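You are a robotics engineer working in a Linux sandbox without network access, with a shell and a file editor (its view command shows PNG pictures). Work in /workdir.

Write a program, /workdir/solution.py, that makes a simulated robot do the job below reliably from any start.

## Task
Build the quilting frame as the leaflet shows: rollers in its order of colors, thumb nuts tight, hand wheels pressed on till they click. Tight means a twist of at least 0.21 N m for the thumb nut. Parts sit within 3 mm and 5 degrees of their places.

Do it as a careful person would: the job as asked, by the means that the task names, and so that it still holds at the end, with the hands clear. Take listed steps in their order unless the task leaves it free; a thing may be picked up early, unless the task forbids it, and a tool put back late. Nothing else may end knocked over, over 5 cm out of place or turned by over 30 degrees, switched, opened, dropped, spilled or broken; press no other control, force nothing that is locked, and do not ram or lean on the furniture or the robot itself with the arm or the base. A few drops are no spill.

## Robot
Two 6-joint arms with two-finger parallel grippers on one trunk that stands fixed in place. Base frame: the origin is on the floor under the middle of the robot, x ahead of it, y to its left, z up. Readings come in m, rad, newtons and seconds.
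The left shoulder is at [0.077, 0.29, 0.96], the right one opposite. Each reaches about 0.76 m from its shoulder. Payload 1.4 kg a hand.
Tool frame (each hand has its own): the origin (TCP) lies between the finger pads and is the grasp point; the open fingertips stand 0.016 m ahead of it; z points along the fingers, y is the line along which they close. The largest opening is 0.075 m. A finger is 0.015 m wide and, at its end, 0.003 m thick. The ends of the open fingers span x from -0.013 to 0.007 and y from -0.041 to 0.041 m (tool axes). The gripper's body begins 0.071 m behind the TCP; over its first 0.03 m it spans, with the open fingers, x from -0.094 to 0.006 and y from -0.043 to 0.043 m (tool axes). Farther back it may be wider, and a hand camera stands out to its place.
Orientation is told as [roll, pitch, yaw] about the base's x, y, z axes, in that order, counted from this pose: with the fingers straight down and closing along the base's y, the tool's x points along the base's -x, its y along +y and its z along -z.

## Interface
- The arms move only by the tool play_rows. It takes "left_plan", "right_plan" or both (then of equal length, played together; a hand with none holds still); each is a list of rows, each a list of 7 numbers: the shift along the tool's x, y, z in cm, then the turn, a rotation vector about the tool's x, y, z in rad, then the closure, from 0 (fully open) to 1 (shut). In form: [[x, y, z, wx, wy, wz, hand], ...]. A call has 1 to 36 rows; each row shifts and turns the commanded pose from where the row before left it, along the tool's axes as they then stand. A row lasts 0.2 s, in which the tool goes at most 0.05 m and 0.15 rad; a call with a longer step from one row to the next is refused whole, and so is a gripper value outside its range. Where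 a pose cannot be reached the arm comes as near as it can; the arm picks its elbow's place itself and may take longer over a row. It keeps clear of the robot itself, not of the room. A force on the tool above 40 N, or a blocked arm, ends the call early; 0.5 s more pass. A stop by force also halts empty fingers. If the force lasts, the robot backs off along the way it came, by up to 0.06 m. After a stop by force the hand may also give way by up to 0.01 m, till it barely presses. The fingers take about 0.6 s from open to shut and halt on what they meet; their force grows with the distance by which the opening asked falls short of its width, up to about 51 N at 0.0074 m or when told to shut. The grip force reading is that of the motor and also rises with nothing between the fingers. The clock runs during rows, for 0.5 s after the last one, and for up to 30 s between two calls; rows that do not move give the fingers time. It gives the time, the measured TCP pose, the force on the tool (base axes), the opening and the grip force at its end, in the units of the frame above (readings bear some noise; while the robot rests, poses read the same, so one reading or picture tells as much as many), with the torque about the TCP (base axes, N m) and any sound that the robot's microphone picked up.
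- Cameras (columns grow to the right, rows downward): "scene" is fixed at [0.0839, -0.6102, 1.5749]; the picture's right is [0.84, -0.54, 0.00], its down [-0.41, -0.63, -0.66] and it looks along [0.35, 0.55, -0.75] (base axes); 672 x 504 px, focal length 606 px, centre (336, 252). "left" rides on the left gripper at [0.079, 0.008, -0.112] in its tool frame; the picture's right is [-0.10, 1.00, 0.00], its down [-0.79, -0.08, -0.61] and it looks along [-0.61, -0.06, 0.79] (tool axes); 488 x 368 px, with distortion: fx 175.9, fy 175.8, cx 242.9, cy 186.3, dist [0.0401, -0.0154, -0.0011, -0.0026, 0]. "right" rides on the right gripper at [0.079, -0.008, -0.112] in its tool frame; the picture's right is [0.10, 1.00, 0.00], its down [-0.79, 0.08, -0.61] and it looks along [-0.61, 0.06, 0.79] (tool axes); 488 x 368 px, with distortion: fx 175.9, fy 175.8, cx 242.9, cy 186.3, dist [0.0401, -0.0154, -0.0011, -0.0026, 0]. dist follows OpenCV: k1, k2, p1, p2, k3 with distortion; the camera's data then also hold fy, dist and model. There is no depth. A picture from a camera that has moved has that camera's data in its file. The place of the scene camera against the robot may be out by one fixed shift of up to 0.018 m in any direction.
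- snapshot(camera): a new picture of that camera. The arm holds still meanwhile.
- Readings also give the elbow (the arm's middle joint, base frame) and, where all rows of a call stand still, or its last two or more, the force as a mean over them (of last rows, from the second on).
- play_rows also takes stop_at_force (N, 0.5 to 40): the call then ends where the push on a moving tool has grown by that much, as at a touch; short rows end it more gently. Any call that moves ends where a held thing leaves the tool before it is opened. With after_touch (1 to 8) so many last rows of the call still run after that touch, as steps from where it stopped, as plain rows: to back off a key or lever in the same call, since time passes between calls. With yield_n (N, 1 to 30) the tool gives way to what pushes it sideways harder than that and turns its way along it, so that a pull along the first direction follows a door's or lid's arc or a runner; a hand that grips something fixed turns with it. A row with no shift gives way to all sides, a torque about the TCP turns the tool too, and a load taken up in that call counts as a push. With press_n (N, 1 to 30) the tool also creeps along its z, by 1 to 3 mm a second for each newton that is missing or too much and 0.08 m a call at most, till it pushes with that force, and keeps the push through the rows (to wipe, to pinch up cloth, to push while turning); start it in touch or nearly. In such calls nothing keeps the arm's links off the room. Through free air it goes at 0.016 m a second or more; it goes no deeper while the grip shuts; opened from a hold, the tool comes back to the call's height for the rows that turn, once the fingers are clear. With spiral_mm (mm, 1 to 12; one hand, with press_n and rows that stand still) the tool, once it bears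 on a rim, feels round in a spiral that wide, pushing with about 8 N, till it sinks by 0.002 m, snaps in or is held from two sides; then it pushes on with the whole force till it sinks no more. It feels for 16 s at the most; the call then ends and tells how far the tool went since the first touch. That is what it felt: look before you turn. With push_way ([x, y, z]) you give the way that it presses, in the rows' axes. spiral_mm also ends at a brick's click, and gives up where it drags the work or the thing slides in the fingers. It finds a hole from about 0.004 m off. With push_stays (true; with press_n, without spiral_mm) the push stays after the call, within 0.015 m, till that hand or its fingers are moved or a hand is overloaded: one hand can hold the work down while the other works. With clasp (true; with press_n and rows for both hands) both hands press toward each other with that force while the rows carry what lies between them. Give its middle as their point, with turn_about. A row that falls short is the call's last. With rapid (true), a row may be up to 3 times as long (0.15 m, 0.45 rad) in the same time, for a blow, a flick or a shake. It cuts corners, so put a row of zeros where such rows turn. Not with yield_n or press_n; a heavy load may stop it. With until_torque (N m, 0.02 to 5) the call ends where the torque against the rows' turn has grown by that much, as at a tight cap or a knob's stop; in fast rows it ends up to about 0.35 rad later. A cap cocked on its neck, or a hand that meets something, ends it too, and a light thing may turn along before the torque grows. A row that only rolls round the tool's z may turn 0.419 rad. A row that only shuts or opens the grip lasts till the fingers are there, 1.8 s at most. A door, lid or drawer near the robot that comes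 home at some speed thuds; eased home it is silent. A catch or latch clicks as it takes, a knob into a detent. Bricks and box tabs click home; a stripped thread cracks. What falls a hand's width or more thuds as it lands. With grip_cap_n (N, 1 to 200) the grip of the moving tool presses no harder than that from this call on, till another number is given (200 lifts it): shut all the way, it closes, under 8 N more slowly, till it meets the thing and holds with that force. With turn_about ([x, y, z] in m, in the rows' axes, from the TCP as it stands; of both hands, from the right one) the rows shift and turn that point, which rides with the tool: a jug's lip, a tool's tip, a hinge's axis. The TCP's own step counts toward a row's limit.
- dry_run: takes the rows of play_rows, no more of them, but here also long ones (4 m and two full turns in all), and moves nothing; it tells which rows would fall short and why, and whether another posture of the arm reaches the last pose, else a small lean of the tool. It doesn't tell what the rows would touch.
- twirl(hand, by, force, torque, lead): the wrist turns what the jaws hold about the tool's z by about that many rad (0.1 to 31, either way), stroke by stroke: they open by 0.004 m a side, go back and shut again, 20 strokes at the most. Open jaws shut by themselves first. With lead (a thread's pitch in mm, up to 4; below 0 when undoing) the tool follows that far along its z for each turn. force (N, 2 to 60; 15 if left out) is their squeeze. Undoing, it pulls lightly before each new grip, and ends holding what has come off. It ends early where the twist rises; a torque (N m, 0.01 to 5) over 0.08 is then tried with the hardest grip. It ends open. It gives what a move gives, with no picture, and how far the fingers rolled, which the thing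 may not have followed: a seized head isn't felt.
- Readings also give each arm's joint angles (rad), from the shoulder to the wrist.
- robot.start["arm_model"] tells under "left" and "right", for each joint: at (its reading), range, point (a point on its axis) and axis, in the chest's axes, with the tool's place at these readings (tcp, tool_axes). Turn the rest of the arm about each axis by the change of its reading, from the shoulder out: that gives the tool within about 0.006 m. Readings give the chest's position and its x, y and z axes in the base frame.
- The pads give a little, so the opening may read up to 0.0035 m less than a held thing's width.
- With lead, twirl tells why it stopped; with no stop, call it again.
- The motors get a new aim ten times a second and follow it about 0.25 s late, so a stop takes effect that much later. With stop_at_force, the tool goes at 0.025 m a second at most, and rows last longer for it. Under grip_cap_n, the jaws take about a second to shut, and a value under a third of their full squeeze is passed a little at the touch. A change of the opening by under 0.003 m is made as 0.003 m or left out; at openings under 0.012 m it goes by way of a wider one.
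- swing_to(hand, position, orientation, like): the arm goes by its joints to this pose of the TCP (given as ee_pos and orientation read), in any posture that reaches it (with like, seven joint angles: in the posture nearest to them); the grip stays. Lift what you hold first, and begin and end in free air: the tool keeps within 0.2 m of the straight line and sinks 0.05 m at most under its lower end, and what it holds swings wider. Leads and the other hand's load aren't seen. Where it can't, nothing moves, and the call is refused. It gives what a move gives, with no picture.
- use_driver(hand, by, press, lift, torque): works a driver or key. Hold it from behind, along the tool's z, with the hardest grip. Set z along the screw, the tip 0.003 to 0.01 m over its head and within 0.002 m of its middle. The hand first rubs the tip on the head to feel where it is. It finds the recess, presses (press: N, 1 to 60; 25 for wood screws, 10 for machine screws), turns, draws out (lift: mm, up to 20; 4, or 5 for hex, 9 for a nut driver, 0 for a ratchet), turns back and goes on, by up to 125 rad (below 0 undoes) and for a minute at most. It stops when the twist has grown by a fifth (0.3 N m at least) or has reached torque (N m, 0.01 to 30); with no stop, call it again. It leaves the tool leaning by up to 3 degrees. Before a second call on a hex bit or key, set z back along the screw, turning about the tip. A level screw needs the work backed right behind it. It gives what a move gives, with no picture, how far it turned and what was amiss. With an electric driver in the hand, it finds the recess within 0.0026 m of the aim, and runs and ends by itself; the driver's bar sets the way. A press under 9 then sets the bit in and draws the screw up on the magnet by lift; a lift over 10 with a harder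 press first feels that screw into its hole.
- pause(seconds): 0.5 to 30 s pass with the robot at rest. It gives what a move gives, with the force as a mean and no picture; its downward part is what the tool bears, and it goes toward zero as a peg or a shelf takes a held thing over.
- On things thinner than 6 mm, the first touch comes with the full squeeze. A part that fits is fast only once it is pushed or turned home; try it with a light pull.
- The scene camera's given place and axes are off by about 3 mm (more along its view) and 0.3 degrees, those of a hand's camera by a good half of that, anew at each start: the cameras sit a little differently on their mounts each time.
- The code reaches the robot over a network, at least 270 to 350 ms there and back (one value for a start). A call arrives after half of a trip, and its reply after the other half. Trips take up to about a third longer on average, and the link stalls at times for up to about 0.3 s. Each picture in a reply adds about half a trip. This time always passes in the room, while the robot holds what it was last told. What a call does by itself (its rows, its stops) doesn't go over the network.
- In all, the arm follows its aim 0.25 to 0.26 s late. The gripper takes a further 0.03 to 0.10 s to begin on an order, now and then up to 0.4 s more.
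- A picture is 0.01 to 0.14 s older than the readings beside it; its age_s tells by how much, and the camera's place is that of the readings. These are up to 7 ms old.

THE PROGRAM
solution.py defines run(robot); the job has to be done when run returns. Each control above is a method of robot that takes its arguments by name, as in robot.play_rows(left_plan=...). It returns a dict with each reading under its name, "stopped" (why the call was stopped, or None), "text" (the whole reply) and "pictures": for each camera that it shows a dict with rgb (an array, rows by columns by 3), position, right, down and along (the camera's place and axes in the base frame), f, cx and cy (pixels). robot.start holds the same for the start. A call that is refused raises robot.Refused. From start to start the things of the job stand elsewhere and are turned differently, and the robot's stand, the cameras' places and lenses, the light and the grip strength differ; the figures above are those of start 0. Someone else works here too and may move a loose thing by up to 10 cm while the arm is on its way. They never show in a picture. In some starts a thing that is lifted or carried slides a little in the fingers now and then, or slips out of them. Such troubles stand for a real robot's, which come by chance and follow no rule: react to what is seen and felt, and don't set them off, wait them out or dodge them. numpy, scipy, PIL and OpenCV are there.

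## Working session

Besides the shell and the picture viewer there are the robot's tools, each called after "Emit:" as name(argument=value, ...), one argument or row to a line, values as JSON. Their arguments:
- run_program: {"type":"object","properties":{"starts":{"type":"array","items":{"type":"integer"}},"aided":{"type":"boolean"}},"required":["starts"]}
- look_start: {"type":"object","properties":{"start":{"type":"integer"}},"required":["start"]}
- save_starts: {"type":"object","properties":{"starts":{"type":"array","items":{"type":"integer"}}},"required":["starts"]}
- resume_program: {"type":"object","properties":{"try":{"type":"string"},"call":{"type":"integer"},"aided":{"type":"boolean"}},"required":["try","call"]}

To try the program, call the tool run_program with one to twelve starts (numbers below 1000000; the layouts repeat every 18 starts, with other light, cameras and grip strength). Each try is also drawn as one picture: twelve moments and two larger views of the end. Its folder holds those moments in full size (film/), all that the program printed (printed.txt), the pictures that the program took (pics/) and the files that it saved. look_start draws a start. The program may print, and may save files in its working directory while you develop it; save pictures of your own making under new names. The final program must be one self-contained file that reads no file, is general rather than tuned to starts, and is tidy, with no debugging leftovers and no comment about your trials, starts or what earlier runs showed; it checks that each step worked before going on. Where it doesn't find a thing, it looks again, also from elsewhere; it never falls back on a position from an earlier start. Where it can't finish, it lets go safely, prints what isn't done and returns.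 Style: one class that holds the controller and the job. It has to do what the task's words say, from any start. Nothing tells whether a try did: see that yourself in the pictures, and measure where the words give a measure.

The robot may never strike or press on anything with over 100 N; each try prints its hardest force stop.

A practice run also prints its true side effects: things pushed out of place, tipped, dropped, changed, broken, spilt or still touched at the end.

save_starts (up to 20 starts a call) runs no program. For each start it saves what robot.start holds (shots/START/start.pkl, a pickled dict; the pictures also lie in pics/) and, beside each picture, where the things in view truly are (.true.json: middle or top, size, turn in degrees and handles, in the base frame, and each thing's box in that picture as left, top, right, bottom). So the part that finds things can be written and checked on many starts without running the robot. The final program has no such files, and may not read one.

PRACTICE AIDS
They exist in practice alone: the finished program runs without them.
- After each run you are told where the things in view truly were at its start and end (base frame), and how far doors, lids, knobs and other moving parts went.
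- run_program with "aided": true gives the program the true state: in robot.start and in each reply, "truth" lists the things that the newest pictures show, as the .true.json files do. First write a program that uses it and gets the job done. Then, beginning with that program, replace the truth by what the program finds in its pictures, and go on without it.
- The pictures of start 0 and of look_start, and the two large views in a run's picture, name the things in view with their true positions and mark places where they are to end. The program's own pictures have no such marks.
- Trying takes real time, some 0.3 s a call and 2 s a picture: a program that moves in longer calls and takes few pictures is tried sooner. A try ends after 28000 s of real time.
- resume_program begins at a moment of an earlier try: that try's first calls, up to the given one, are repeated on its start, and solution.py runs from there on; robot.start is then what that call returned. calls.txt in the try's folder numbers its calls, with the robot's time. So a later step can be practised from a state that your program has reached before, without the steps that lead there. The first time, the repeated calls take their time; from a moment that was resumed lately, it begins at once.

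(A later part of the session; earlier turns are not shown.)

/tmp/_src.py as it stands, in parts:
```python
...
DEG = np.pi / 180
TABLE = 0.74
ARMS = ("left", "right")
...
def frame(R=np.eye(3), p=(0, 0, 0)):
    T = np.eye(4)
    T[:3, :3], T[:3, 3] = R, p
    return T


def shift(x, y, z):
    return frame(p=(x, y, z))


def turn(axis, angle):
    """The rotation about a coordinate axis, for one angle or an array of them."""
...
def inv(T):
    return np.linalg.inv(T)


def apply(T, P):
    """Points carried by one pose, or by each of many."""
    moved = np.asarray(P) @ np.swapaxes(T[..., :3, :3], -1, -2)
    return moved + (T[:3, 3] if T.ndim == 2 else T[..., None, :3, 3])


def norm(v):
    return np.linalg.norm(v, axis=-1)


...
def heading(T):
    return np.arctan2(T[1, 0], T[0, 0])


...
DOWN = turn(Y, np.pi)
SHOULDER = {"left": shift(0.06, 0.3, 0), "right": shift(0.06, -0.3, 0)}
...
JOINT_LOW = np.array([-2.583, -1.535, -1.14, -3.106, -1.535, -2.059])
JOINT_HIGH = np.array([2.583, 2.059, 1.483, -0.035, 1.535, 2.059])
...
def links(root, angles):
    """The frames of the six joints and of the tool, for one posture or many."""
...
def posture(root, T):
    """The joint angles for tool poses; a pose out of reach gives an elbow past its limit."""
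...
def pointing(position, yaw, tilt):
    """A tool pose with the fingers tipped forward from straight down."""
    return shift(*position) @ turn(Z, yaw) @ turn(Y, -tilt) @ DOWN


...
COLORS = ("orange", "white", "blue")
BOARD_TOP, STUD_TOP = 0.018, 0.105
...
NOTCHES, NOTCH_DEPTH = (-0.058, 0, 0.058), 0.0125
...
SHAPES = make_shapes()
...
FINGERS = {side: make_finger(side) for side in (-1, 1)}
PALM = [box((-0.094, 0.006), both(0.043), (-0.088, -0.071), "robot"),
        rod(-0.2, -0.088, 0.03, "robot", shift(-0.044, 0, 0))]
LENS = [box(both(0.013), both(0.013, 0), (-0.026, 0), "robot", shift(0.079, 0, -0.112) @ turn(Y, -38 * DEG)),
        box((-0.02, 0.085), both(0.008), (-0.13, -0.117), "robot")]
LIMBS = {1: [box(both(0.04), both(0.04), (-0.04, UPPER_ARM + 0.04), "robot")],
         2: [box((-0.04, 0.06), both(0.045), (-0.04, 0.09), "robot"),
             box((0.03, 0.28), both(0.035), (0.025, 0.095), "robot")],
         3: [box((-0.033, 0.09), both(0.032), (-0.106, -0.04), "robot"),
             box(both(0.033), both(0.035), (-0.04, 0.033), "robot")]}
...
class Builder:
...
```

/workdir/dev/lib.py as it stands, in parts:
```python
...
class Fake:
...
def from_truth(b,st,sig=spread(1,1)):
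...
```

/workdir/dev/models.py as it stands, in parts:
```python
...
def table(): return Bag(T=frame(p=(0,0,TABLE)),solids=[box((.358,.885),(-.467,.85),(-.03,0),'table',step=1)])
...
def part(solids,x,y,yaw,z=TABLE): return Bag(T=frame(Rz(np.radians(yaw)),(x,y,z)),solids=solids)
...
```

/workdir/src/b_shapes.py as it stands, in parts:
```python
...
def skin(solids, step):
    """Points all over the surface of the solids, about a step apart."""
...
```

```bash
cd /workdir; cat dev/lib.py dev/t2.py dev/ctl0.py dev/e7.py dev/mont.py; ls runs/005_start16 runs/005_start16/pics | head -40; ls shots/0 shots/0/pics; cat shots/0/pics/*scene*.true.json | head -60
```

```text
import sys,os,pickle,glob,time,json
os.environ.setdefault('OPENBLAS_NUM_THREADS','1')
def source(): return ''.join(open(f).read() for f in sorted(glob.glob('/workdir/src/[a-y]_*.py')))
for _f in sorted(glob.glob('/workdir/src/[a-y]_*.py'))[:3]: pass
open('/tmp/_src.py','w').write(source());exec(compile(source(),'/tmp/_src.py','exec'))
np.set_printoptions(precision=3,suppress=True,linewidth=190)
def snaps(f):
    out=[];last=None
    for e in pickle.load(open(f,'rb')):
        if e[0]=='move': last=e[4]
        else: out.append((e[2],e[3]['pictures'][e[2]],last,e[1]))
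    return out
def truth(st):
    seen={}
    for c in ('scene','left','right'):
        for t in json.load(open(f'/workdir/shots/{st%18}/pics/000_{c}.true.json'))['things']: seen[(t['name'],tuple(t['centre']),t['yaw'])]=1
    return list(seen)
MOUNT=pickle.load(open('/workdir/dev/mount.pkl','rb'))
def bgr(v,s=1): return cv2.resize(v.rgb[...,::-1].astype(np.uint8),None,fx=s,fy=s,interpolation=cv2.INTER_CUBIC)
def dots(im,uv,s,col,r=1):
    for p in (np.asarray(uv)+.5)*s-.5:
        if abs(p).max()<5000: cv2.circle(im,tuple(np.rint(p*8).astype(int)),int(8*r),col,-1,cv2.LINE_AA,3)
def up(im,v): return im[::-1,::-1].copy() if v.size[1]==368 else im
class Fake:
    def __init__(s,start): s.start=start
def overlay(v,s=2):
    im=bgr(v,s)
    for e,r in v.edges:
        for lo,hi,c in ((0,.5,(0,255,0)),(.5,1,(0,255,255)),(1,99,(0,0,255))): dots(im,e.pixels[(abs(r)>=lo)&(abs(r)<hi)],s,c)
    return up(im,v)
def from_truth(b,st,sig=spread(1,1)):
    ws=[];rot=turn(Z,45*DEG) if st%18==11 else np.eye(4)
    for n,c,y in truth(st):
        k={'frame base':'base','side cheek':'cheek','cap rail':'rail','washer':'washer','hand wheel':'wheel','thumb nut':'nut'}.get(n,n.split()[0])
        T=shift(c[0],c[1],TABLE)@turn(Z,(y+90)*DEG)
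        if k=='blue': b.add_thing('cradle',T@shift(.0065,0,0),3*sig*RESTING)
        if k in COLORS: T=T@shift(.0065,0,CRADLE_AXIS)
        if k=='washer': T=T@shift(0,0,RIB_TOP);ws.append(c[:2]);wy=y
        b.add_thing(k,T,sig*RESTING)
    if len(ws)==4: b.add_thing('strip',shift(*np.mean(ws,0),TABLE)@turn(Z,wy*DEG),sig*RESTING)
    b.add_thing('leaflet',inv(rot)@shift(.693,-.075,TABLE),spread(4,1)*RESTING)
    b.table=Bag(solid=box((.358,.885),(-.467,.85),(TABLE-.03,TABLE),'table',inv(rot)))
def feed(b,c,p,r):
    v=make_view(p);b.reply=r
    for arm in b.arms.values():
        a=posture(arm.foot,v.T@inv(arm.mount) if arm.name==c else b.reading(arm));arm.play=np.clip(arm.play-(a-arm.angles),-BACKLASH,BACKLASH);arm.angles=a;arm.opening=r[arm.name+'_opening']
    if c!='scene': b.forget_slack(b.arms[c])
    cam=b.scene if c=='scene' else b.arms[c].lens;T0=b.pose(cam);b.absorb(v,cam);v.jump=gap(v.T,T0);return v
from lib import *
st=int(sys.argv[1]);S=snaps(f'runs/005_start{st}/log.pkl');start=pickle.load(open(f'shots/{st}/start.pkl','rb'))
b=Builder(Fake(start));from_truth(b,st);ims=[]
for i,(c,p,r,_) in enumerate(S[:35]):
    t0=time.time();v=feed(b,c,p,r)
    print(i,c,'%.2f'%(time.time()-t0),v.jump*([1e3]*3+[57.3]*3),' '.join('%s%.0f/%.0f'%(t.kind[:2],t.match*10,t.shown) for t in b.things if t.shown>0))
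    cv2.imwrite(f'v/f{i:02d}.png',overlay(v))
for a in b.arms.values(): print(a.joints.T/DEG,gap(a.root.T,a.foot)*([1e3]*3+[57.3]*3),gap(a.lens.T,a.mount)*([1e3]*3+[57.3]*3))
for t in b.things: print(t.kind,t.T[:3,3],'%.1f'%(heading(t.T)/DEG),end='; ')
import pickle,time
np.set_printoptions(precision=4,suppress=True,linewidth=170)
def meas(r,h):
    T=np.eye(4);T[:3,:3]=Ro.from_euler('xyz',r[h+'_orientation']).as_matrix()@DOWN;T[:3,3]=r[h+'_ee_pos'];return T
def qof(r,h): return np.array(r[h+'_joint angles'])[[0,1,3,4,5,6]]
class C:
    def __init__(s,robot):
        s.r=robot;s.last=robot.start;s.cmd={h:meas(robot.start,h) for h in SG};s.g={h:0. for h in SG};s.log=[];s.n=0
    def rows(s,A,B,g,step=.03,rot=.1,n=None):
        rv=Ro.from_matrix(A[:3,:3].T@B[:3,:3]).as_rotvec();d=B[:3,3]-A[:3,3]
        n=n or max(1,int(np.ceil(max(np.linalg.norm(d)/step,np.linalg.norm(rv)/rot))))
        out=[];R=A[:3,:3]
        for i in range(n):
            out.append([*(R.T@d/n*100),*(rv/n),g]);R=R@Ro.from_rotvec(rv/n).as_matrix()
        return [[float(x) for x in r] for r in out]
    def move(s,h,T,g=None,step=.03,rot=.1,n=None,still=0,tag='',**kw):
        if g is not None: s.g[h]=g
        rows=s.rows(s.cmd[h],T,s.g[h],step,rot,n)+[[0,0,0,0,0,0,s.g[h]]]*still
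        t0=time.time()
        for i in range(0,len(rows),36):
            r=s.r.play_rows(**{h+'_plan':rows[i:i+36]},**kw)
            if r['stopped']: break
        s.cmd[h]=T.copy();s.last=r;M=meas(r,h);qc=ik(h,T)
        if 0: print(tag,h,'t',r['t'],'wall %.1f'%(time.time()-t0),'stop',r['stopped'],'err mm',(M[:3,3]-T[:3,3])*1000,'dq mrad',None if qc is None else (qof(r,h)-qc)*1000,'F',r[h+'_ft_force'],'op',r[h+'_opening'],list(r.get('pictures',{})))
        s.log.append(('move',tag,h,T.copy(),{k:v for k,v in r.items() if k!='pictures'}))
        return r
    def snap(s,cam,tag=''):
        t0=time.time();r=s.r.snapshot(camera=cam);s.last=r
        s.log.append(('snap',tag,cam,r));return r
    def save(s): pickle.dump(s.log,open('log.pkl','wb'))
def run(robot):
    c=C(robot);D=np.radians
    def rel(d,tag,n=1,still=0):
        T=c.cmd['right'].copy();T[:3,3]+=np.array(d[:3])*1e-3;T[:3,:3]=Ro.from_rotvec(np.array(d[3:])*1e-3).as_matrix()@T[:3,:3];c.move('right',T,n=n,still=still,tag=tag)
    try:
        c.move('left',pose([.30,.30,1.05],0,0));c.move('right',pose([.5,-.1,.93],0,D(25)),still=3,tag='go')
        for tag,v in (('x',[1,0,0,0,0,0]),('y',[0,1,0,0,0,0]),('z',[0,0,-2,0,0,0]),('yaw',[0,0,0,0,0,8])):
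            for s in [1]*8+[-1]*14+[1]*6: rel(np.array(v)*s,tag)
        for i in range(4): rel([0,0,30,0,0,0],'up',3);rel([0,0,-30,0,0,0],'down',6)
        for i in range(3): rel([0,0,30,0,0,0],'up',3);rel([0,0,-30,0,0,0],'down2',6,4)
        for i in range(6): rel([0,0,0,0,0,0],'zero')
        for i in range(6): rel([0,0,-.01,0,0,0],'tiny')
        for i in range(6): rel([0,0,-.2,0,0,0],'tiny2')
    finally: c.save()
import sys,cv2,numpy as np,glob,os
def mont(files,out='v/a.png',cols=3,scale=1.0,flip=True):
    ims=[]
    for f in files:
        im=cv2.imread(f) if isinstance(f,str) else f
        if flip and im.shape[0]==368: im=im[::-1,::-1].copy()
        im=cv2.resize(im,(int(488*scale),int(368*scale)),interpolation=cv2.INTER_CUBIC)
        if isinstance(f,str): cv2.putText(im,os.path.basename(f)[:-4],(5,18),0,.55,(0,255,255),1)
        ims.append(im)
    while len(ims)%cols: ims.append(ims[0]*0)
    cv2.imwrite(out,np.vstack([np.hstack(ims[i:i+cols]) for i in range(0,len(ims),cols)]))
if __name__=='__main__':
    d=sys.argv[1];cols=int(sys.argv[2]);sc=float(sys.argv[3])
    fs=[f for p in sys.argv[4:] for f in sorted(glob.glob(f'{d}/pics/{p}*.png'))]
    mont(fs,cols=cols,scale=sc)
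runs/005_start16:
calls.txt
film
film.png
log.pkl
pics
printed.txt
solution.py

runs/005_start16/pics:
000_left.json
000_left.png
000_right.json
000_right.png
000_scene.json
000_scene.png
003_scene.json
003_scene.png
005_right.json
005_right.png
008_right.json
008_right.png
010_right.json
010_right.png
013_right.json
013_right.png
015_right.json
015_right.png
018_right.json
018_right.png
021_right.json
021_right.png
023_right.json
023_right.png
026_right.json
026_right.png
028_right.json
028_right.png
031_right.json
031_right.png
shots/0:
pics
start.pkl

shots/0/pics:
000_left.json
000_left.png
000_left.true.json
000_right.json
000_right.png
000_right.true.json
000_scene.json
000_scene.png
000_scene.true.json
{"time_s": 0.0, "things": [{"name": "frame base", "centre": [0.548, -0.017, 0.792], "size": [0.25, 0.225, 0.105], "yaw": -86.0, "tilt": 0, "foot_top_z": [0.74, 0.845], "box": [288, 154, 467, 318]}, {"name": "side cheek", "centre": [0.537, -0.19, 0.767], "size": [0.02, 0.216, 0.055], "yaw": -87.0, "tilt": 0, "foot_top_z": [0.74, 0.795], "box": [375, 261, 484, 348]}, {"name": "cap rail", "centre": [0.533, -0.309, 0.747], "size": [0.02, 0.216, 0.014], "yaw": -87.0, "tilt": 0, "foot_top_z": [0.74, 0.754], "box": [418, 324, 526, 406]}, {"name": "side cheek", "centre": [0.545, -0.259, 0.767], "size": [0.02, 0.216, 0.055], "yaw": -86.0, "tilt": 0, "foot_top_z": [0.74, 0.795], "box": [404, 285, 516, 379]}, {"name": "cap rail", "centre": [0.507, -0.365, 0.747], "size": [0.02, 0.216, 0.014], "yaw": -95.0, "tilt": 0, "foot_top_z": [0.74, 0.754], "box": [421, 363, 546, 437]}, {"name": "orange roller", "centre": [0.551, 0.154, 0.76], "size": [0.025, 0.025, 0.238], "yaw": -89.0, "tilt": 90, "foot_top_z": [0.745, 0.775], "box": [275, 161, 378, 210]}, {"name": "white roller", "centre":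 [0.551, 0.258, 0.76], "size": [0.025, 0.025, 0.238], "yaw": -89.0, "tilt": 90, "foot_top_z": [0.745, 0.775], "box": [292, 135, 350, 166]}, {"name": "blue roller", "centre": [0.551, 0.206, 0.76], "size": [0.025, 0.025, 0.238], "yaw": -89.0, "tilt": 90, "foot_top_z": [0.745, 0.775], "box": [296, 148, 363, 184]}, {"name": "washer", "centre": [0.492, 0.433, 0.756], "size": [0.022, 0.022, 0.002], "yaw": -6.0, "tilt": 0, "foot_top_z": [0.755, 0.757]}, {"name": "washer", "centre": [0.546, 0.427, 0.756], "size": [0.022, 0.022, 0.002], "yaw": -6.0, "tilt": 0, "foot_top_z": [0.755, 0.757]}, {"name": "washer", "centre": [0.6, 0.421, 0.756], "size": [0.022, 0.022, 0.002], "yaw": -6.0, "tilt": 0, "foot_top_z": [0.755, 0.757]}, {"name": "washer", "centre": [0.653, 0.415, 0.756], "size": [0.022, 0.022, 0.002], "yaw": -6.0, "tilt": 0, "foot_top_z": [0.755, 0.757], "box": [300, 102, 310, 108]}, {"name": "hand wheel", "centre": [0.418, 0.333, 0.749], "size": [0.032, 0.032, 0.018], "yaw": 0.0, "tilt": 0, "foot_top_z": [0.74, 0.758]}, {"name": "hand wheel", "centre": [0.572, 0.337, 0.749], "size": [0.032, 0.032, 0.018], "yaw": 7.0, "tilt": 0, "foot_top_z": [0.74, 0.758], "box": [284, 130, 299, 144]}, {"name": "hand wheel", "centre": [0.691, 0.352, 0.749], "size": [0.032, 0.032, 0.018], "yaw": 23.0, "tilt": 0, "foot_top_z": [0.74, 0.758], "box": [326, 109, 340, 122]}, {"name": "thumb nut", "centre": [0.481, -0.429, 0.748], "size": [0.028, 0.028, 0.017], "yaw": -30.0, "tilt": 0, "foot_top_z": [0.74, 0.757], "box": [492, 430, 513, 451]}]}
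```

View /workdir/start0/pics/000_scene.png

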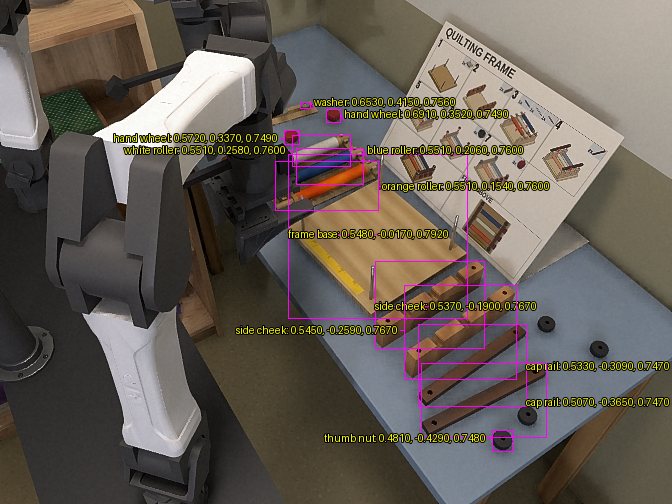

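View /workdir/start0/pics/000_left.png

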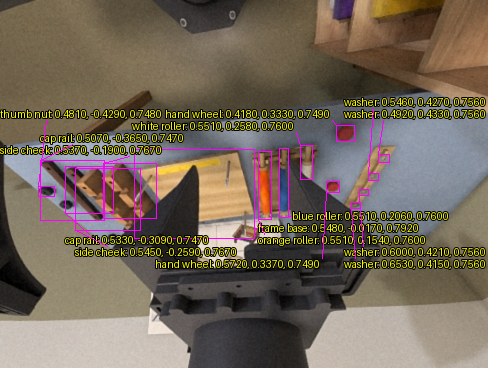

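```bash
cd /workdir; cat dev/plot.py; cat > dev/t3.py <<'E'
from lib import *
L=pickle.load(open(sys.argv[1],'rb'))
foot=shift(0,0,.96)@SHOULDER['right']
prev=None
for e in L:
    if e[0]!='move' or e[2]!='right': continue
    r=e[4];M=frame(Rotation.from_euler('xyz',r['right_orientation']).as_matrix(),r['right_ee_pos'])@DOWN
    qc=posture(foot,e[3]);qm=posture(foot,M)
    if prev is not None and e[1] in sys.argv[2:]: print(e[1],'dcmd',np.rint((qc-prev)*1e3).astype(int),'err',np.rint((qm-qc)*1e3).astype(int),np.round((M[:3,3]-e[3][:3,3])*1e3,1),r['right_ft_force'])
    prev=qc
print(L[-1][4]['text'])
E
python3 dev/t3.py runs/007_start2/log.pkl y z
```

```text
import numpy as np,cv2
COL=[(0,0,220),(0,160,0),(220,0,0),(0,160,200),(180,0,180),(120,120,0),(0,0,0)]
def plot(series,w=1800,h=300,title='',lim=None,marks=()):
    im=np.full((h,w,3),255,np.uint8);A=np.array(series,float);lo,hi=lim or (np.nanmin(A),np.nanmax(A));n=A.shape[1]
    Y=lambda v:int(np.clip(h-10-(v-lo)/(hi-lo+1e-12)*(h-20),-5,h+5));X=lambda i:int(40+i/(n-1)*(w-50))
    st=10**np.floor(np.log10((hi-lo)/2.5));st*=5 if (hi-lo)/st>15 else 2 if (hi-lo)/st>8 else 1
    for v in np.arange(np.ceil(lo/st)*st,hi,st): cv2.line(im,(40,Y(v)),(w,Y(v)),(215,)*3 if abs(v)>1e-9 else (120,)*3);cv2.putText(im,'%g'%round(v,6),(0,Y(v)+4),0,.4,(0,0,0))
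    for i,t in marks: cv2.line(im,(X(i),0),(X(i),h),(200,)*3);cv2.putText(im,t,(X(i)+2,h-3),0,.4,(0,0,0))
    for k,s in enumerate(A):
        for i in range(n):
            cv2.circle(im,(X(i),Y(s[i])),2,COL[k%7],-1)
            if i: cv2.line(im,(X(i-1),Y(s[i-1])),(X(i),Y(s[i])),COL[k%7],1,cv2.LINE_AA)
    cv2.putText(im,title,(60,14),0,.5,(0,0,0));return im
y dcmd [ 2  2 -3  2 -1 -2] err [ 1 -4  2 -7  3  1] [0.7 1.3 1.7] [-3.1, -2.0, -0.7]
y dcmd [ 2  2 -4  2 -1 -2] err [ -1  -4   4 -10   5   5] [1.3 0.6 0.9] [-6.7, -4.2, -2.0]
y dcmd [ 2  2 -4  2 -1 -2] err [ -2  -6   6 -12   6   6] [1.4 0.6 1.6] [-6.3, -2.8, -1.9]
y dcmd [ 2  2 -4  2 -1 -2] err [ -1  -4   5 -10   6   7] [0.9 0.8 0.9] [-6.4, -3.9, -1.6]
y dcmd [ 2  2 -4  2 -1 -2] err [ -2  -3   1 -11   6   9] [2.1 0.9 1.5] [-6.2, -3.9, -2.4]
y dcmd [ 2  2 -4  2 -1 -2] err [-2 -3  1 -9  7 10] [1.5 0.8 1.5] [-1.2, -1.2, 0.5]
y dcmd [ 2  2 -4  2 -1 -2] err [ -1  -2   1 -10   8  11] [1.6 1.1 1.1] [-7.5, -3.5, -1.4]
y dcmd [ 2  2 -4  2 -1 -2] err [ -2  -6   5 -12   6  11] [1.5 0.3 1.8] [-4.2, -3.1, -1.6]
y dcmd [-2 -2  4 -2  1  2] err [ 2 -3  0 -9  5  7] [1.2 2.2 1.9] [0.4, -0.2, 1.4]
y dcmd [-2 -2  4 -2  1  2] err [ 2 -2  1 -8  6  6] [0.8 2.2 1. ] [2.2, 0.9, 1.1]
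y dcmd [-2 -2  4 -2  1  2] err [ 2 -1  2 -7  4  4] [0.4 2.  0.1] [4.2, 1.8, 1.7]
y dcmd [-2 -2  4 -2  1  2] err [ 3  1  5 -4  3  4] [-1.   1.3 -2. ] [6.6, 3.7, 0.1]
y dcmd [-2 -2  4 -2  1  2] err [ 3  4  2 -1  3  1] [-1.1  1.5 -2.3] [6.4, 4.0, 1.5]
y dcmd [-2 -2  4 -2  1  2] err [ 3  5  3  0  1 -2] [-1.5  1.3 -3.1] [6.4, 3.7, 1.1]
y dcmd [-2 -2  4 -2  1  2] err [ 3  2  5  0  1 -2] [-1.9  0.9 -2.7] [5.7, 4.2, 0.7]
y dcmd [-2 -2  3 -2  1  2] err [ 3  4  1  3  0 -4] [-1.5  0.9 -2.4] [2.2, 2.3, -0.3]
y dcmd [-2 -2  3 -2  1  2] err [ 1  6 -3  5 -1 -6] [-0.7  0.2 -2.4] [1.2, 1.3, -1.2]
y dcmd [-2 -2  3 -2  1  2] err [ 1  5 -3  6 -1 -7] [-1.1  0.3 -1.9] [6.4, 4.4, 1.3]
y dcmd [-2 -2  3 -2  1  2] err [ 2  4  2  6 -1 -8] [-2.   0.  -2.8] [6.1, 4.1, 0.7]
y dcmd [-2 -2  3 -2  1  2] err [ 1  5 -1  8 -1 -9] [-1.7 -0.4 -2.4] [6.6, 3.5, 0.7]
y dcmd [-2 -2  3 -2  1  2] err [ 2  0 11  1 -1 -9] [-3.  -0.2 -3.3] [6.8, 3.1, 0.6]
y dcmd [-2 -2  3 -2  1  2] err [  1   1   8   2  -4 -10] [-2.3 -0.6 -2.8] [6.7, 4.6, 1.4]
y dcmd [ 2  2 -3  2 -1 -2] err [ 0 -1 10  2 -4 -8] [-2.3 -1.6 -2.7] [6.3, 3.0, 1.2]
y dcmd [ 2  2 -3  2 -1 -2] err [ 0 -1  5  2 -1 -6] [-1.6 -0.6 -1.1] [-0.3, 0.2, 0.1]
y dcmd [ 2  2 -3  2 -1 -2] err [-1 -3  8  0  0 -3] [-1.7 -1.  -1.3] [-3.5, -1.0, -1.0]
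y dcmd [ 2  2 -3  2 -1 -2] err [-1 -5 11 -1 -1 -2] [-1.7 -1.2 -0.9] [-4.4, -2.9, -1.7]
y dcmd [ 2  2 -3  2 -1 -2] err [-1 -5  6 -1  0 -1] [-0.9 -0.9  0.4] [-5.9, -3.7, -2.1]
y dcmd [ 2  2 -3  2 -1 -2] err [-2 -5  1 -4  1  1] [ 1.1 -0.3  2. ] [-5.9, -3.1, -1.3]
z dcmd [ 0  0  8 -8  0  0] err [-2 -4 -3  4  2  2] [ 0.1 -0.6  2.3] [0.0, -0.1, 2.9]
z dcmd [ 0  0  7 -8  0  0] err [-1 -5 -4 10  2  2] [-1.1 -0.8  2.7] [-0.2, -1.1, 1.6]
z dcmd [ 0  0  7 -8  0  0] err [ 0 -4 -2  9  0  1] [-1.5 -0.8  1.9] [1.4, 0.2, 1.0]
z dcmd [ 0  0  7 -8  0  0] err [-1 -5 -1 11  2  2] [-1.9 -1.3  1.9] [1.1, 0.4, 1.7]
z dcmd [ 0  1  7 -8  0  0] err [-1 -5 -2  8  1  1] [-1.  -0.9  2.6] [0.2, 0.3, 1.9]
z dcmd [ 0  1  7 -8  0  0] err [ 0 -5  0  9  0  1] [-1.6 -0.9  1.9] [1.1, -0.9, 2.3]
z dcmd [ 0  1  7 -8  0  0] err [-1 -7  2  6  1  1] [-1.3 -1.2  2.4] [0.0, -0.2, 1.4]
z dcmd [ 0  1  7 -8  0  0] err [-1 -9  4  6  1  0] [-1.7 -1.1  2.4] [0.4, -0.4, 2.8]
z dcmd [ 0 -1 -7  8  0  0] err [-2 -3  0  0  1  0] [ 0.3 -0.7  1.2] [-5.9, -3.0, -0.5]
z dcmd [ 0 -1 -7  8  0  0] err [ -2  -6  10 -11   1   1] [ 0.5 -0.6  0.4] [-4.5, -3.1, -1.4]
z dcmd [ 0 -1 -7  8  0  0] err [ -1  -3   7 -12   1   0] [ 1.1  0.1 -0.1] [-3.0, -2.8, -2.0]
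z dcmd [ 0 -1 -7  8  0  0] err [ -2  -4   9 -13   1   1] [ 1.2 -0.3 -0.3] [-2.8, -2.2, -0.9]
z dcmd [ 0  0 -7  8  0  0] err [  0  -4  10 -13   1   1] [ 0.5  0.5 -0.6] [-1.4, -1.4, -2.0]
z dcmd [ 0  0 -7  8  0  0] err [  0  -2  11 -13   0   1] [ 0.4  0.1 -1.7] [-1.3, -0.8, -2.0]
z dcmd [ 0  0 -7  8  0  0] err [ -1  -2   8 -12   2   2] [ 0.9  0.4 -1. ] [-2.1, -1.8, -2.4]
z dcmd [ 0  0 -8  8  0  0] err [ -1  -1   5 -11   2   2] [ 1.2  0.4 -0.8] [-2.1, -2.0, -1.6]
z dcmd [ 0  0 -8  8  0  0] err [ -1  -2  10 -14   2   1] [ 1.   0.  -1.3] [-2.4, -1.0, -3.0]
z dcmd [ 0  0 -8  8  0  0] err [ -1   0   6 -11   2   2] [ 1.2  0.5 -0.9] [-3.7, -1.6, -1.7]
z dcmd [ 0  0 -8  8  0  0] err [ -1  -1   7 -13   1   0] [ 1.5  0.3 -0.7] [-3.2, -1.0, -2.0]
z dcmd [ 0  0 -8  8  0  0] err [  0  -2   7 -13   1   2] [ 1.4  0.6 -0.7] [-4.1, -2.1, -2.3]
z dcmd [ 0  0 -8  8  0  0] err [  0  -2  11 -13   0   0] [ 0.5  0.5 -1.8] [-1.3, -0.5, -2.1]
z dcmd [ 0  0 -8  8  0  0] err [ -1  -1   8 -14   0   1] [ 1.6  0.1 -1. ] [-5.2, -2.7, -2.0]
z dcmd [ 0  0  8 -8  0  0] err [ 0  1 -8 -1  0  1] [1.7 0.8 2. ] [-2.9, -2.0, -0.7]
z dcmd [ 0  0  8 -8  0  0] err [  0   0 -11   6   1   1] [1.  0.8 3.2] [0.3, 0.6, 1.2]
z dcmd [ 0  0  8 -8  0  0] err [ 0  0 -8 13  1  1] [-1.3 -0.2  1.7] [1.5, 1.1, 1.7]
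z dcmd [ 0  0  8 -8  0  0] err [ 0  0 -9 14  1  1] [-1.3 -0.2  1.9] [2.2, 1.1, 2.2]
z dcmd [ 0  0  8 -8  0  0] err [  1  -1 -10  14   0   0] [-1.  -0.2  2.4] [0.2, -1.0, 1.9]
z dcmd [ 0  0  8 -8  0  0] err [ 2 -1 -4 13 -1  0] [-2.  -0.2  1.1] [2.4, 0.2, 1.0]
t: 173.7
left_ee_pos: [0.2992, 0.2568, 1.0344]
left_orientation: [-0.007, -0.007, 0.002]
left_ft_force: [-0.6, 0.1, 0.7]
left_wrist_torque: [-0.01, -0.01, 0.04]
left_opening: 0.075
left_gripper_force: 0.0
left_joint angles: [0.147, 0.066, 0.0, 1.538, 1.529, 1.566, 0.15]
left_elbow: [0.097, 0.2941, 1.223]
right_ee_pos: [0.4973, -0.1009, 0.9301]
right_orientation: [-0.005, -0.429, -0.005]
right_ft_force: [-0.4, -0.7, -0.3]
right_wrist_torque: [-0.07, 0.04, -0.03]
right_opening: 0.075
right_gripper_force: 0.1
right_joint angles: [0.456, 0.625, 0.0, 1.208, 0.922, 1.761, 0.424]
right_elbow: [0.2171, -0.223, 1.1741]
right joints allow a turn about the tool's z of: [1.571, -2.443]
chest position: [-0.0002, 0.0, 0.9598]
chest axes: [[1.0, 0.0, 0.0], [0.0, 1.0, 0.0], [0.0, 0.0, 1.0]]
```

```bash
cd /workdir
cat > src/d_reach.py <<'E'
# ---------------------------------------------------------------- grasps and free space

def grasps(width, height, ahead, places=(0,), flips=(0,), most=55):
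    """Tool poses in a thing's frame: the fingers cross its middle plane at the height and reach ahead beyond that."""
    options = list(itertools.product(places, flips, np.arange(0, most + 1, 5) * DEG))
    poses = [pointing((x, 0, height(tilt)), flip, tilt) @ shift(0, 0, ahead - FINGERTIP) for x, flip, tilt in options]
    cost = [0.25 * tilt ** 2 + 4 * abs(x) for x, _, tilt in options]
    return Bag(width=width, poses=np.array(poses), cost=np.array(cost))


def low_grasps(width, floor, ahead, **more):
    """Grasps whose lowest corner stays at the floor height."""
    return grasps(width, lambda tilt: floor + ahead * np.cos(tilt) + 0.007 * np.sin(tilt), ahead, **more)


FINGERTIP = 0.016
GRASPS = {
    "cheek": grasps(0.02, lambda tilt: 0.036, 0.012, places=(-0.03, 0, 0.03)),
    "rail": low_grasps(0.02, 0.003, 0.006, places=(-0.04, -0.02, 0, 0.02, 0.04), most=45),
    "washer": grasps(0.022, lambda tilt: 0.001, 0.005),
    "nut": low_grasps(0.0266, 0.0035, 0.006),
    "wheel": low_grasps(0.0306, 0.003, 0.005),
}
TWINS = {"cheek": turn(Z, np.array([0, np.pi])), "rail": turn(Z, np.array([0, np.pi]))}
for name in ("washer", "nut", "wheel"):
    TWINS[name] = turn(Z, np.arange(0, 360, 10) * DEG)
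for name in COLORS:
    GRASPS[name] = grasps(0.025, lambda tilt: 0, 0.006, places=(-0.04, -0.02, 0, 0.02, 0.04), flips=(0, np.pi), most=45)
    TWINS[name] = turn(X, np.arange(-50, 51, 10) * DEG)


def padded(solids, step, margin):
    """Surface points, each with the distance that it likes to keep from other things."""
    points = skin(solids, step)
    return np.c_[points, np.full(len(points), margin)]


FINGER_SKINS = {side: np.vstack([padded(solids[:1], 0.005, 0.005), padded(solids[1:], 0.011, 0.009)])
                for side, solids in FINGERS.items()}
HAND_SKIN = np.vstack([padded(PALM, 0.013, 0.012), padded(LENS, 0.008, 0.01)])
LIMB_SKINS = {i: padded(solids, 0.035, 0.025) for i, solids in LIMBS.items()}
ELBOW_ROOM = np.array([0.2, 0.2, 0.35, 0.15, 0.2, 0.15])


def clearance(points, bodies, most=0.04):
    """The distance of each point from the table's plane and the nearest body; never overrated."""
    distance = np.minimum(points[:, 2] - TABLE, most)
    low = np.flatnonzero(points[:, 2] < TABLE + 0.15)
    for T, solids in bodies:
        corners = apply(T, np.vstack([solid.corners for solid in solids]))
        first, last = corners.min(0) - most, corners.max(0) + most
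        near = low if last[2] < TABLE + 0.15 else np.arange(len(points))
        for k in (Y, X, Z):
            near = near[np.abs(points[near, k] - (first[k] + last[k]) / 2) < (last[k] - first[k]) / 2]
        local = apply(inv(T), points[near])
        for solid in solids:
            close = norm(local - solid.centre) < solid.radius + most
            depth = (local[close] @ solid.planes[:, :3].T + solid.planes[:, 3]).max(1)
            distance[near[close]] = np.minimum(distance[near[close]], depth)
    return distance


def room(root, angles, opening, bodies, load=np.zeros((0, 4)), extra=0):
    """For each posture, the least distance of arm and load from the bodies, as a share of the distance liked."""
    frames = links(root, angles)
    hand = np.vstack([HAND_SKIN, load] + [s + (0, side * opening / 2, 0, 0) for side, s in FINGER_SKINS.items()])
    parts = [(frames[-1], hand)] + [(frames[i], points) for i, points in LIMB_SKINS.items()]
    points = np.concatenate([apply(T, part[:, :3]) for T, part in parts], 1)
    liked = np.concatenate([part[:, 3] for _, part in parts]) + extra
    return (clearance(points.reshape(-1, 3), bodies).reshape(len(angles), -1) / liked).min(1)


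def comfort(angles):
    """How far the postures keep from the joints' limits, as a share of what is liked."""
    return (np.minimum(angles - JOINT_LOW, JOINT_HIGH - angles) / ELBOW_ROOM).min(-1)


E
cat > dev/s1.py <<'E'
from lib import *
# feasibility study
def rate(root,kind,T,rise,bodies,gap_=.007):
    g=GRASPS[kind];P=T@TWINS[kind][None]@g.poses[:,None]
    q=posture(root,P);c=np.minimum(comfort(q),comfort(posture(root,shift(*rise)@P)))
    m=np.minimum(c,1);ok=c>.2
    if ok.any(): m[ok]=np.minimum(m[ok],room(root,q[ok],g.width+2*gap_,bodies+[(T,SHAPES[kind])]))
    return m.max(1)
def best(kind,T0,T1,b0,b1,rise,up=(0,0,.07)):
    out=[]
    for a in ARMS:
        root=shift(0,0,.96)@SHOULDER[a]
        p=rate(root,kind,T0,(0,0,.07),b0);d=rate(root,kind,T1,rise,b1,.005);m=np.minimum(p,d);i=np.argmax(m-GRASPS[kind].cost*.3)
        out.append('%s %.1f(%.1f,%.1f)'%(a[0],max(m[i],-.9),max(p.max(),-.9),max(d.max(),-.9)))
    return ' '.join(out)
for st in range(18):
    b=Builder(Fake(pickle.load(open(f'shots/{st}/start.pkl','rb'))));from_truth(b,st)
    B=[t for t in b.things if t.kind=='base']
    if not B: print(st,'no base');continue
    B=B[0];y0=heading(B.T)
    if st!=11 and sys.argv[1]!='0': B.T=shift(float(sys.argv[1]),B.T[1,3],TABLE)@turn(Z,float(sys.argv[2])*DEG)
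    def put(t,G,rise):
        o=[(u.T,SHAPES[u.kind]) for u in b.things if u is not t]
        s=best(t.kind,t.T,G,o,o,rise);t.T=G;return s
    def kinds(k): return sorted([t for t in b.things if t.kind==k],key=lambda t:norm(t.T[:2,3]-B.T[:2,3]))
    print('--',st,B.T[:2,3],'%.0f'%(y0/DEG))
    print('  cheek',[put(t,B.T@shift(0,y,BOARD_TOP),(0,0,.1)) for t,y in zip(kinds('cheek'),(.1,-.1))])
    print('  roll',[put(t,B.T@shift(x,0,.0665)@turn(Z,90*DEG),(0,0,.06)) for c,x in zip(COLORS,NOTCHES) for t in kinds(c)])
    print('  rail',[put(t,B.T@shift(0,y,.073),(0,0,.05)) for t,y in zip(kinds('rail'),(.1,-.1))])
    S=[(.093,-.1),(.093,.1),(-.093,-.1),(-.093,.1)]
    print('  wash',[put(t,B.T@shift(x,y,.097),(0,0,.03)) for t,(x,y) in zip(kinds('washer'),S)])
    print('  nut',[put(t,B.T@shift(x,y,.1),(0,0,.03)) for t,(x,y) in zip(kinds('nut'),[S[1],S[0],S[3],S[2]])])
E
time python3 dev/s1.py .48 0 | head -70
```

```text
-- 0 [ 0.48  -0.017] 4
  cheek ['l -0.5(-0.5,0.6) r 0.6(0.8,0.6)', 'l -0.5(-0.5,0.6) r 0.6(0.8,0.6)']
  roll ['l -0.5(1.0,1.0) r 0.4(0.4,1.0)', 'l -0.5(1.0,1.0) r -0.1(-0.1,1.0)', 'l -0.1(1.0,1.0) r 0.2(0.2,1.0)']
  rail ['l -0.5(-0.5,1.0) r 0.6(0.6,1.0)', 'l -0.5(-0.5,1.0) r 0.6(0.6,1.0)']
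  wash ['l 0.5(1.0,1.0) r -0.5(-0.5,1.0)', 'l 0.7(1.0,1.0) r -0.5(-0.5,1.0)', 'l 0.8(0.8,1.0) r -0.5(-0.5,1.0)', 'l 0.6(0.6,1.0) r -0.5(-0.5,1.0)']
  nut ['l -0.5(-0.5,1.0) r 0.7(0.7,1.0)']
-- 1 [ 0.48 -0.01] -3
  cheek ['l -0.3(-0.2,0.6) r 0.6(0.8,0.6)', 'l -0.5(-0.5,0.6) r 0.6(0.8,0.6)']
  roll ['l -0.5(1.0,1.0) r -0.1(-0.1,1.0)', 'l -0.5(1.0,1.0) r -0.5(-0.5,1.0)', 'l -0.2(1.0,1.0) r -0.0(-0.0,1.0)']
  rail ['l -0.5(-0.5,1.0) r 0.6(0.6,1.0)', 'l -0.5(-0.5,1.0) r 0.6(0.6,1.0)']
  wash ['l 0.5(1.0,1.0) r -0.5(-0.5,1.0)', 'l 0.7(1.0,1.0) r -0.5(-0.5,1.0)', 'l 0.8(0.8,1.0) r -0.5(-0.5,1.0)', 'l 1.0(1.0,1.0) r -0.5(-0.5,1.0)']
  nut ['l -0.5(-0.5,1.0) r 0.7(0.7,1.0)']
-- 2 [ 0.48  -0.009] -2
  cheek ['l -0.5(-0.5,0.6) r 0.6(0.8,0.6)', 'l -0.5(-0.5,0.6) r 0.6(0.8,0.6)']
  roll ['l -0.5(1.0,1.0) r -0.1(-0.1,1.0)', 'l -0.5(1.0,1.0) r -0.5(-0.5,1.0)', 'l -0.2(1.0,1.0) r -0.0(-0.0,1.0)']
  rail ['l -0.5(-0.5,1.0) r 0.6(0.6,1.0)', 'l -0.5(-0.5,1.0) r 0.6(0.6,1.0)']
  wash ['l 0.5(1.0,1.0) r -0.5(-0.5,1.0)', 'l 0.7(1.0,1.0) r -0.5(-0.5,1.0)', 'l 0.8(0.8,1.0) r -0.5(-0.5,1.0)', 'l 1.0(1.0,1.0) r -0.5(-0.5,1.0)']
  nut ['l -0.5(-0.5,1.0) r 0.7(0.7,1.0)']
-- 3 [0.48  0.003] -1
  cheek ['l 0.6(0.8,0.6) r 0.6(0.8,0.6)', 'l -0.5(-0.5,0.6) r 0.6(0.8,0.6)']
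  roll ['l -0.5(1.0,1.0) r 0.1(0.1,1.0)', 'l -0.5(1.0,1.0) r -0.5(-0.5,1.0)', 'l -0.5(1.0,1.0) r 0.2(0.2,1.0)']
  rail ['l -0.5(-0.5,1.0) r 0.6(0.6,1.0)', 'l -0.5(-0.5,1.0) r 0.6(0.6,1.0)']
  wash ['l 0.5(1.0,1.0) r -0.5(-0.5,1.0)', 'l 0.7(1.0,1.0) r -0.5(-0.5,1.0)', 'l 0.9(0.9,1.0) r -0.5(-0.5,1.0)', 'l 0.7(0.7,1.0) r -0.5(-0.5,1.0)']
  nut ['l -0.5(-0.5,1.0) r 0.7(0.7,1.0)']
-- 4 [ 0.48  -0.014] -7
  cheek ['l -0.5(-0.5,0.6) r 0.6(0.8,0.6)', 'l -0.5(-0.5,0.6) r 0.6(0.8,0.6)']
  roll ['l -0.5(1.0,1.0) r -0.1(-0.1,1.0)', 'l -0.5(1.0,1.0) r -0.5(-0.5,1.0)', 'l -0.3(1.0,1.0) r -0.0(-0.0,1.0)']
  rail ['l -0.5(-0.5,1.0) r 0.6(0.6,1.0)', 'l -0.5(-0.5,1.0) r 0.6(0.6,1.0)']
  wash ['l 0.5(0.8,1.0) r -0.5(-0.5,1.0)', 'l 0.6(0.6,1.0) r -0.5(-0.5,1.0)', 'l 0.8(1.0,1.0) r -0.5(-0.5,1.0)', 'l 1.0(1.0,1.0) r -0.5(-0.5,1.0)']
  nut ['l -0.5(-0.5,1.0) r 0.7(0.7,1.0)']
-- 5 [ 0.48 -0.01] 1
  cheek ['l 0.0(0.3,0.6) r 0.6(0.8,0.6)', 'l -0.5(-0.5,0.6) r 0.6(0.8,0.6)']
  roll ['l -0.4(1.0,1.0) r 0.4(0.4,1.0)', 'l -0.3(1.0,1.0) r 0.2(0.2,1.0)', 'l 0.2(1.0,1.0) r 0.1(0.1,1.0)']
  rail ['l -0.5(-0.5,1.0) r 0.6(0.6,1.0)', 'l -0.5(-0.5,1.0) r 0.6(0.6,1.0)']
  wash ['l 0.5(1.0,1.0) r -0.5(-0.5,1.0)', 'l 0.7(0.9,1.0) r -0.5(-0.5,1.0)', 'l 0.7(0.7,1.0) r -0.5(-0.5,1.0)', 'l 0.5(0.5,1.0) r -0.5(-0.5,1.0)']
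  nut ['l -0.5(-0.5,1.0) r 0.7(0.7,1.0)']
-- 6 [ 0.48  -0.027] -5
  cheek ['l -0.5(-0.5,0.6) r 0.6(0.8,0.6)', 'l -0.5(-0.5,0.6) r 0.6(0.8,0.6)']
  roll ['l -0.5(1.0,1.0) r 0.0(0.0,1.0)', 'l -0.5(1.0,1.0) r -0.5(-0.5,1.0)', 'l -0.5(1.0,1.0) r 0.2(0.2,1.0)']
  rail ['l -0.5(-0.5,1.0) r 0.6(0.6,1.0)', 'l -0.5(-0.5,1.0) r 0.6(0.6,1.0)']
  wash ['l 0.5(1.0,1.0) r -0.5(-0.5,1.0)', 'l 0.7(1.0,1.0) r -0.5(-0.5,1.0)', 'l 0.8(0.9,1.0) r -0.5(-0.5,1.0)', 'l 0.7(0.7,1.0) r -0.5(-0.5,1.0)']
  nut ['l -0.5(-0.5,1.0) r 0.7(0.7,1.0)']
-- 7 [ 0.48  -0.021] 1
  cheek ['l -0.1(0.8,0.6) r 0.6(0.8,0.6)', 'l -0.5(-0.5,0.6) r 0.6(0.8,0.6)']
  roll ['l -0.6(1.0,1.0) r 0.4(0.4,1.0)', 'l -0.5(1.0,1.0) r -0.1(-0.1,1.0)', 'l -0.3(1.0,1.0) r 0.1(0.1,1.0)']
  rail ['l -0.5(-0.5,1.0) r 0.6(0.6,1.0)', 'l -0.5(-0.5,1.0) r 0.6(0.6,1.0)']
  wash ['l 0.5(1.0,1.0) r -0.5(-0.5,1.0)', 'l 0.7(0.8,1.0) r -0.5(-0.5,1.0)', 'l 0.6(0.6,1.0) r -0.5(-0.5,1.0)', 'l 0.5(0.5,1.0) r -0.5(-0.5,1.0)']
  nut ['l -0.5(-0.5,1.0) r 0.7(0.7,1.0)']
-- 8 [ 0.48  -0.009] -3
  cheek ['l -0.3(0.5,0.6) r 0.6(0.8,0.6)', 'l -0.5(-0.5,0.6) r 0.6(0.8,0.6)']
  roll ['l -0.5(1.0,1.0) r 0.2(0.2,1.0)', 'l -0.5(1.0,1.0) r 0.0(0.0,1.0)', 'l -0.0(1.0,1.0) r 0.1(0.1,1.0)']
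  rail ['l -0.5(-0.5,1.0) r 0.6(0.6,1.0)', 'l -0.5(-0.5,1.0) r 0.6(0.6,1.0)']
  wash ['l 0.5(1.0,1.0) r -0.5(-0.5,1.0)', 'l 0.7(1.0,1.0) r -0.5(-0.5,1.0)', 'l 0.8(1.0,1.0) r -0.5(-0.5,1.0)', 'l 0.8(0.8,1.0) r -0.5(-0.5,1.0)']
  nut ['l -0.5(-0.5,1.0) r 0.7(0.7,1.0)']
-- 9 [ 0.48  -0.015] -1
  cheek ['l -0.5(-0.5,0.6) r 0.6(0.8,0.6)', 'l -0.5(-0.5,0.6) r 0.6(0.8,0.6)']
  roll ['l -0.5(1.0,1.0) r -0.0(-0.0,1.0)', 'l -0.5(1.0,1.0) r -0.5(-0.5,1.0)', 'l -0.5(1.0,1.0) r 0.2(0.2,1.0)']
  rail ['l -0.5(-0.5,1.0) r 0.6(0.6,1.0)', 'l -0.5(-0.5,1.0) r 0.6(0.6,1.0)']
  wash ['l 0.5(1.0,1.0) r -0.5(-0.5,1.0)', 'l 0.7(1.0,1.0) r -0.5(-0.5,1.0)', 'l 0.8(1.0,1.0) r -0.5(-0.5,1.0)', 'l 0.8(0.8,1.0) r -0.5(-0.5,1.0)']
  nut ['l -0.5(-0.5,1.0) r 0.7(0.7,1.0)']
-- 10 [ 0.48  -0.018] -3
  cheek ['l -0.5(-0.5,0.6) r 0.6(0.8,0.6)', 'l -0.5(-0.5,0.6) r 0.6(0.8,0.6)']
  roll ['l -0.5(1.0,1.0) r 0.4(0.4,1.0)', 'l -0.5(1.0,1.0) r 0.0(0.0,1.0)', 'l -0.0(1.0,1.0) r 0.2(0.2,1.0)']
  rail ['l -0.5(-0.5,1.0) r 0.6(0.6,1.0)', 'l -0.5(-0.5,1.0) r 0.6(0.6,1.0)']
  wash ['l 0.5(1.0,1.0) r -0.5(-0.5,1.0)', 'l 0.7(0.8,1.0) r -0.5(-0.5,1.0)', 'l 0.6(0.6,1.0) r -0.5(-0.5,1.0)', 'l 0.5(0.5,1.0) r -0.5(-0.5,1.0)']
  nut ['l -0.5(-0.5,1.0) r 0.7(0.7,1.0)']
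-- 11 [ 0.379 -0.393] -48
  cheek ['l -0.5(-0.5,-0.5) r 0.6(0.8,0.6)', 'l -0.5(-0.5,-0.5) r 0.6(0.8,0.6)']
  roll ['l -0.5(0.2,1.0) r 1.0(1.0,1.0)', 'l -0.5(0.2,-0.5) r 1.0(1.0,1.0)', 'l -0.5(-0.5,-0.5) r 1.0(1.0,1.0)']
  rail ['l -0.5(-0.5,-0.5) r 0.6(0.6,1.0)', 'l -0.5(-0.5,-0.5) r 0.6(0.6,1.0)']Exception ignored on flushing sys.stdout:
BrokenPipeError: [Errno 32] Broken pipe

real	0m54.024s
user	0m50.947s
sys	0m2.941s
```

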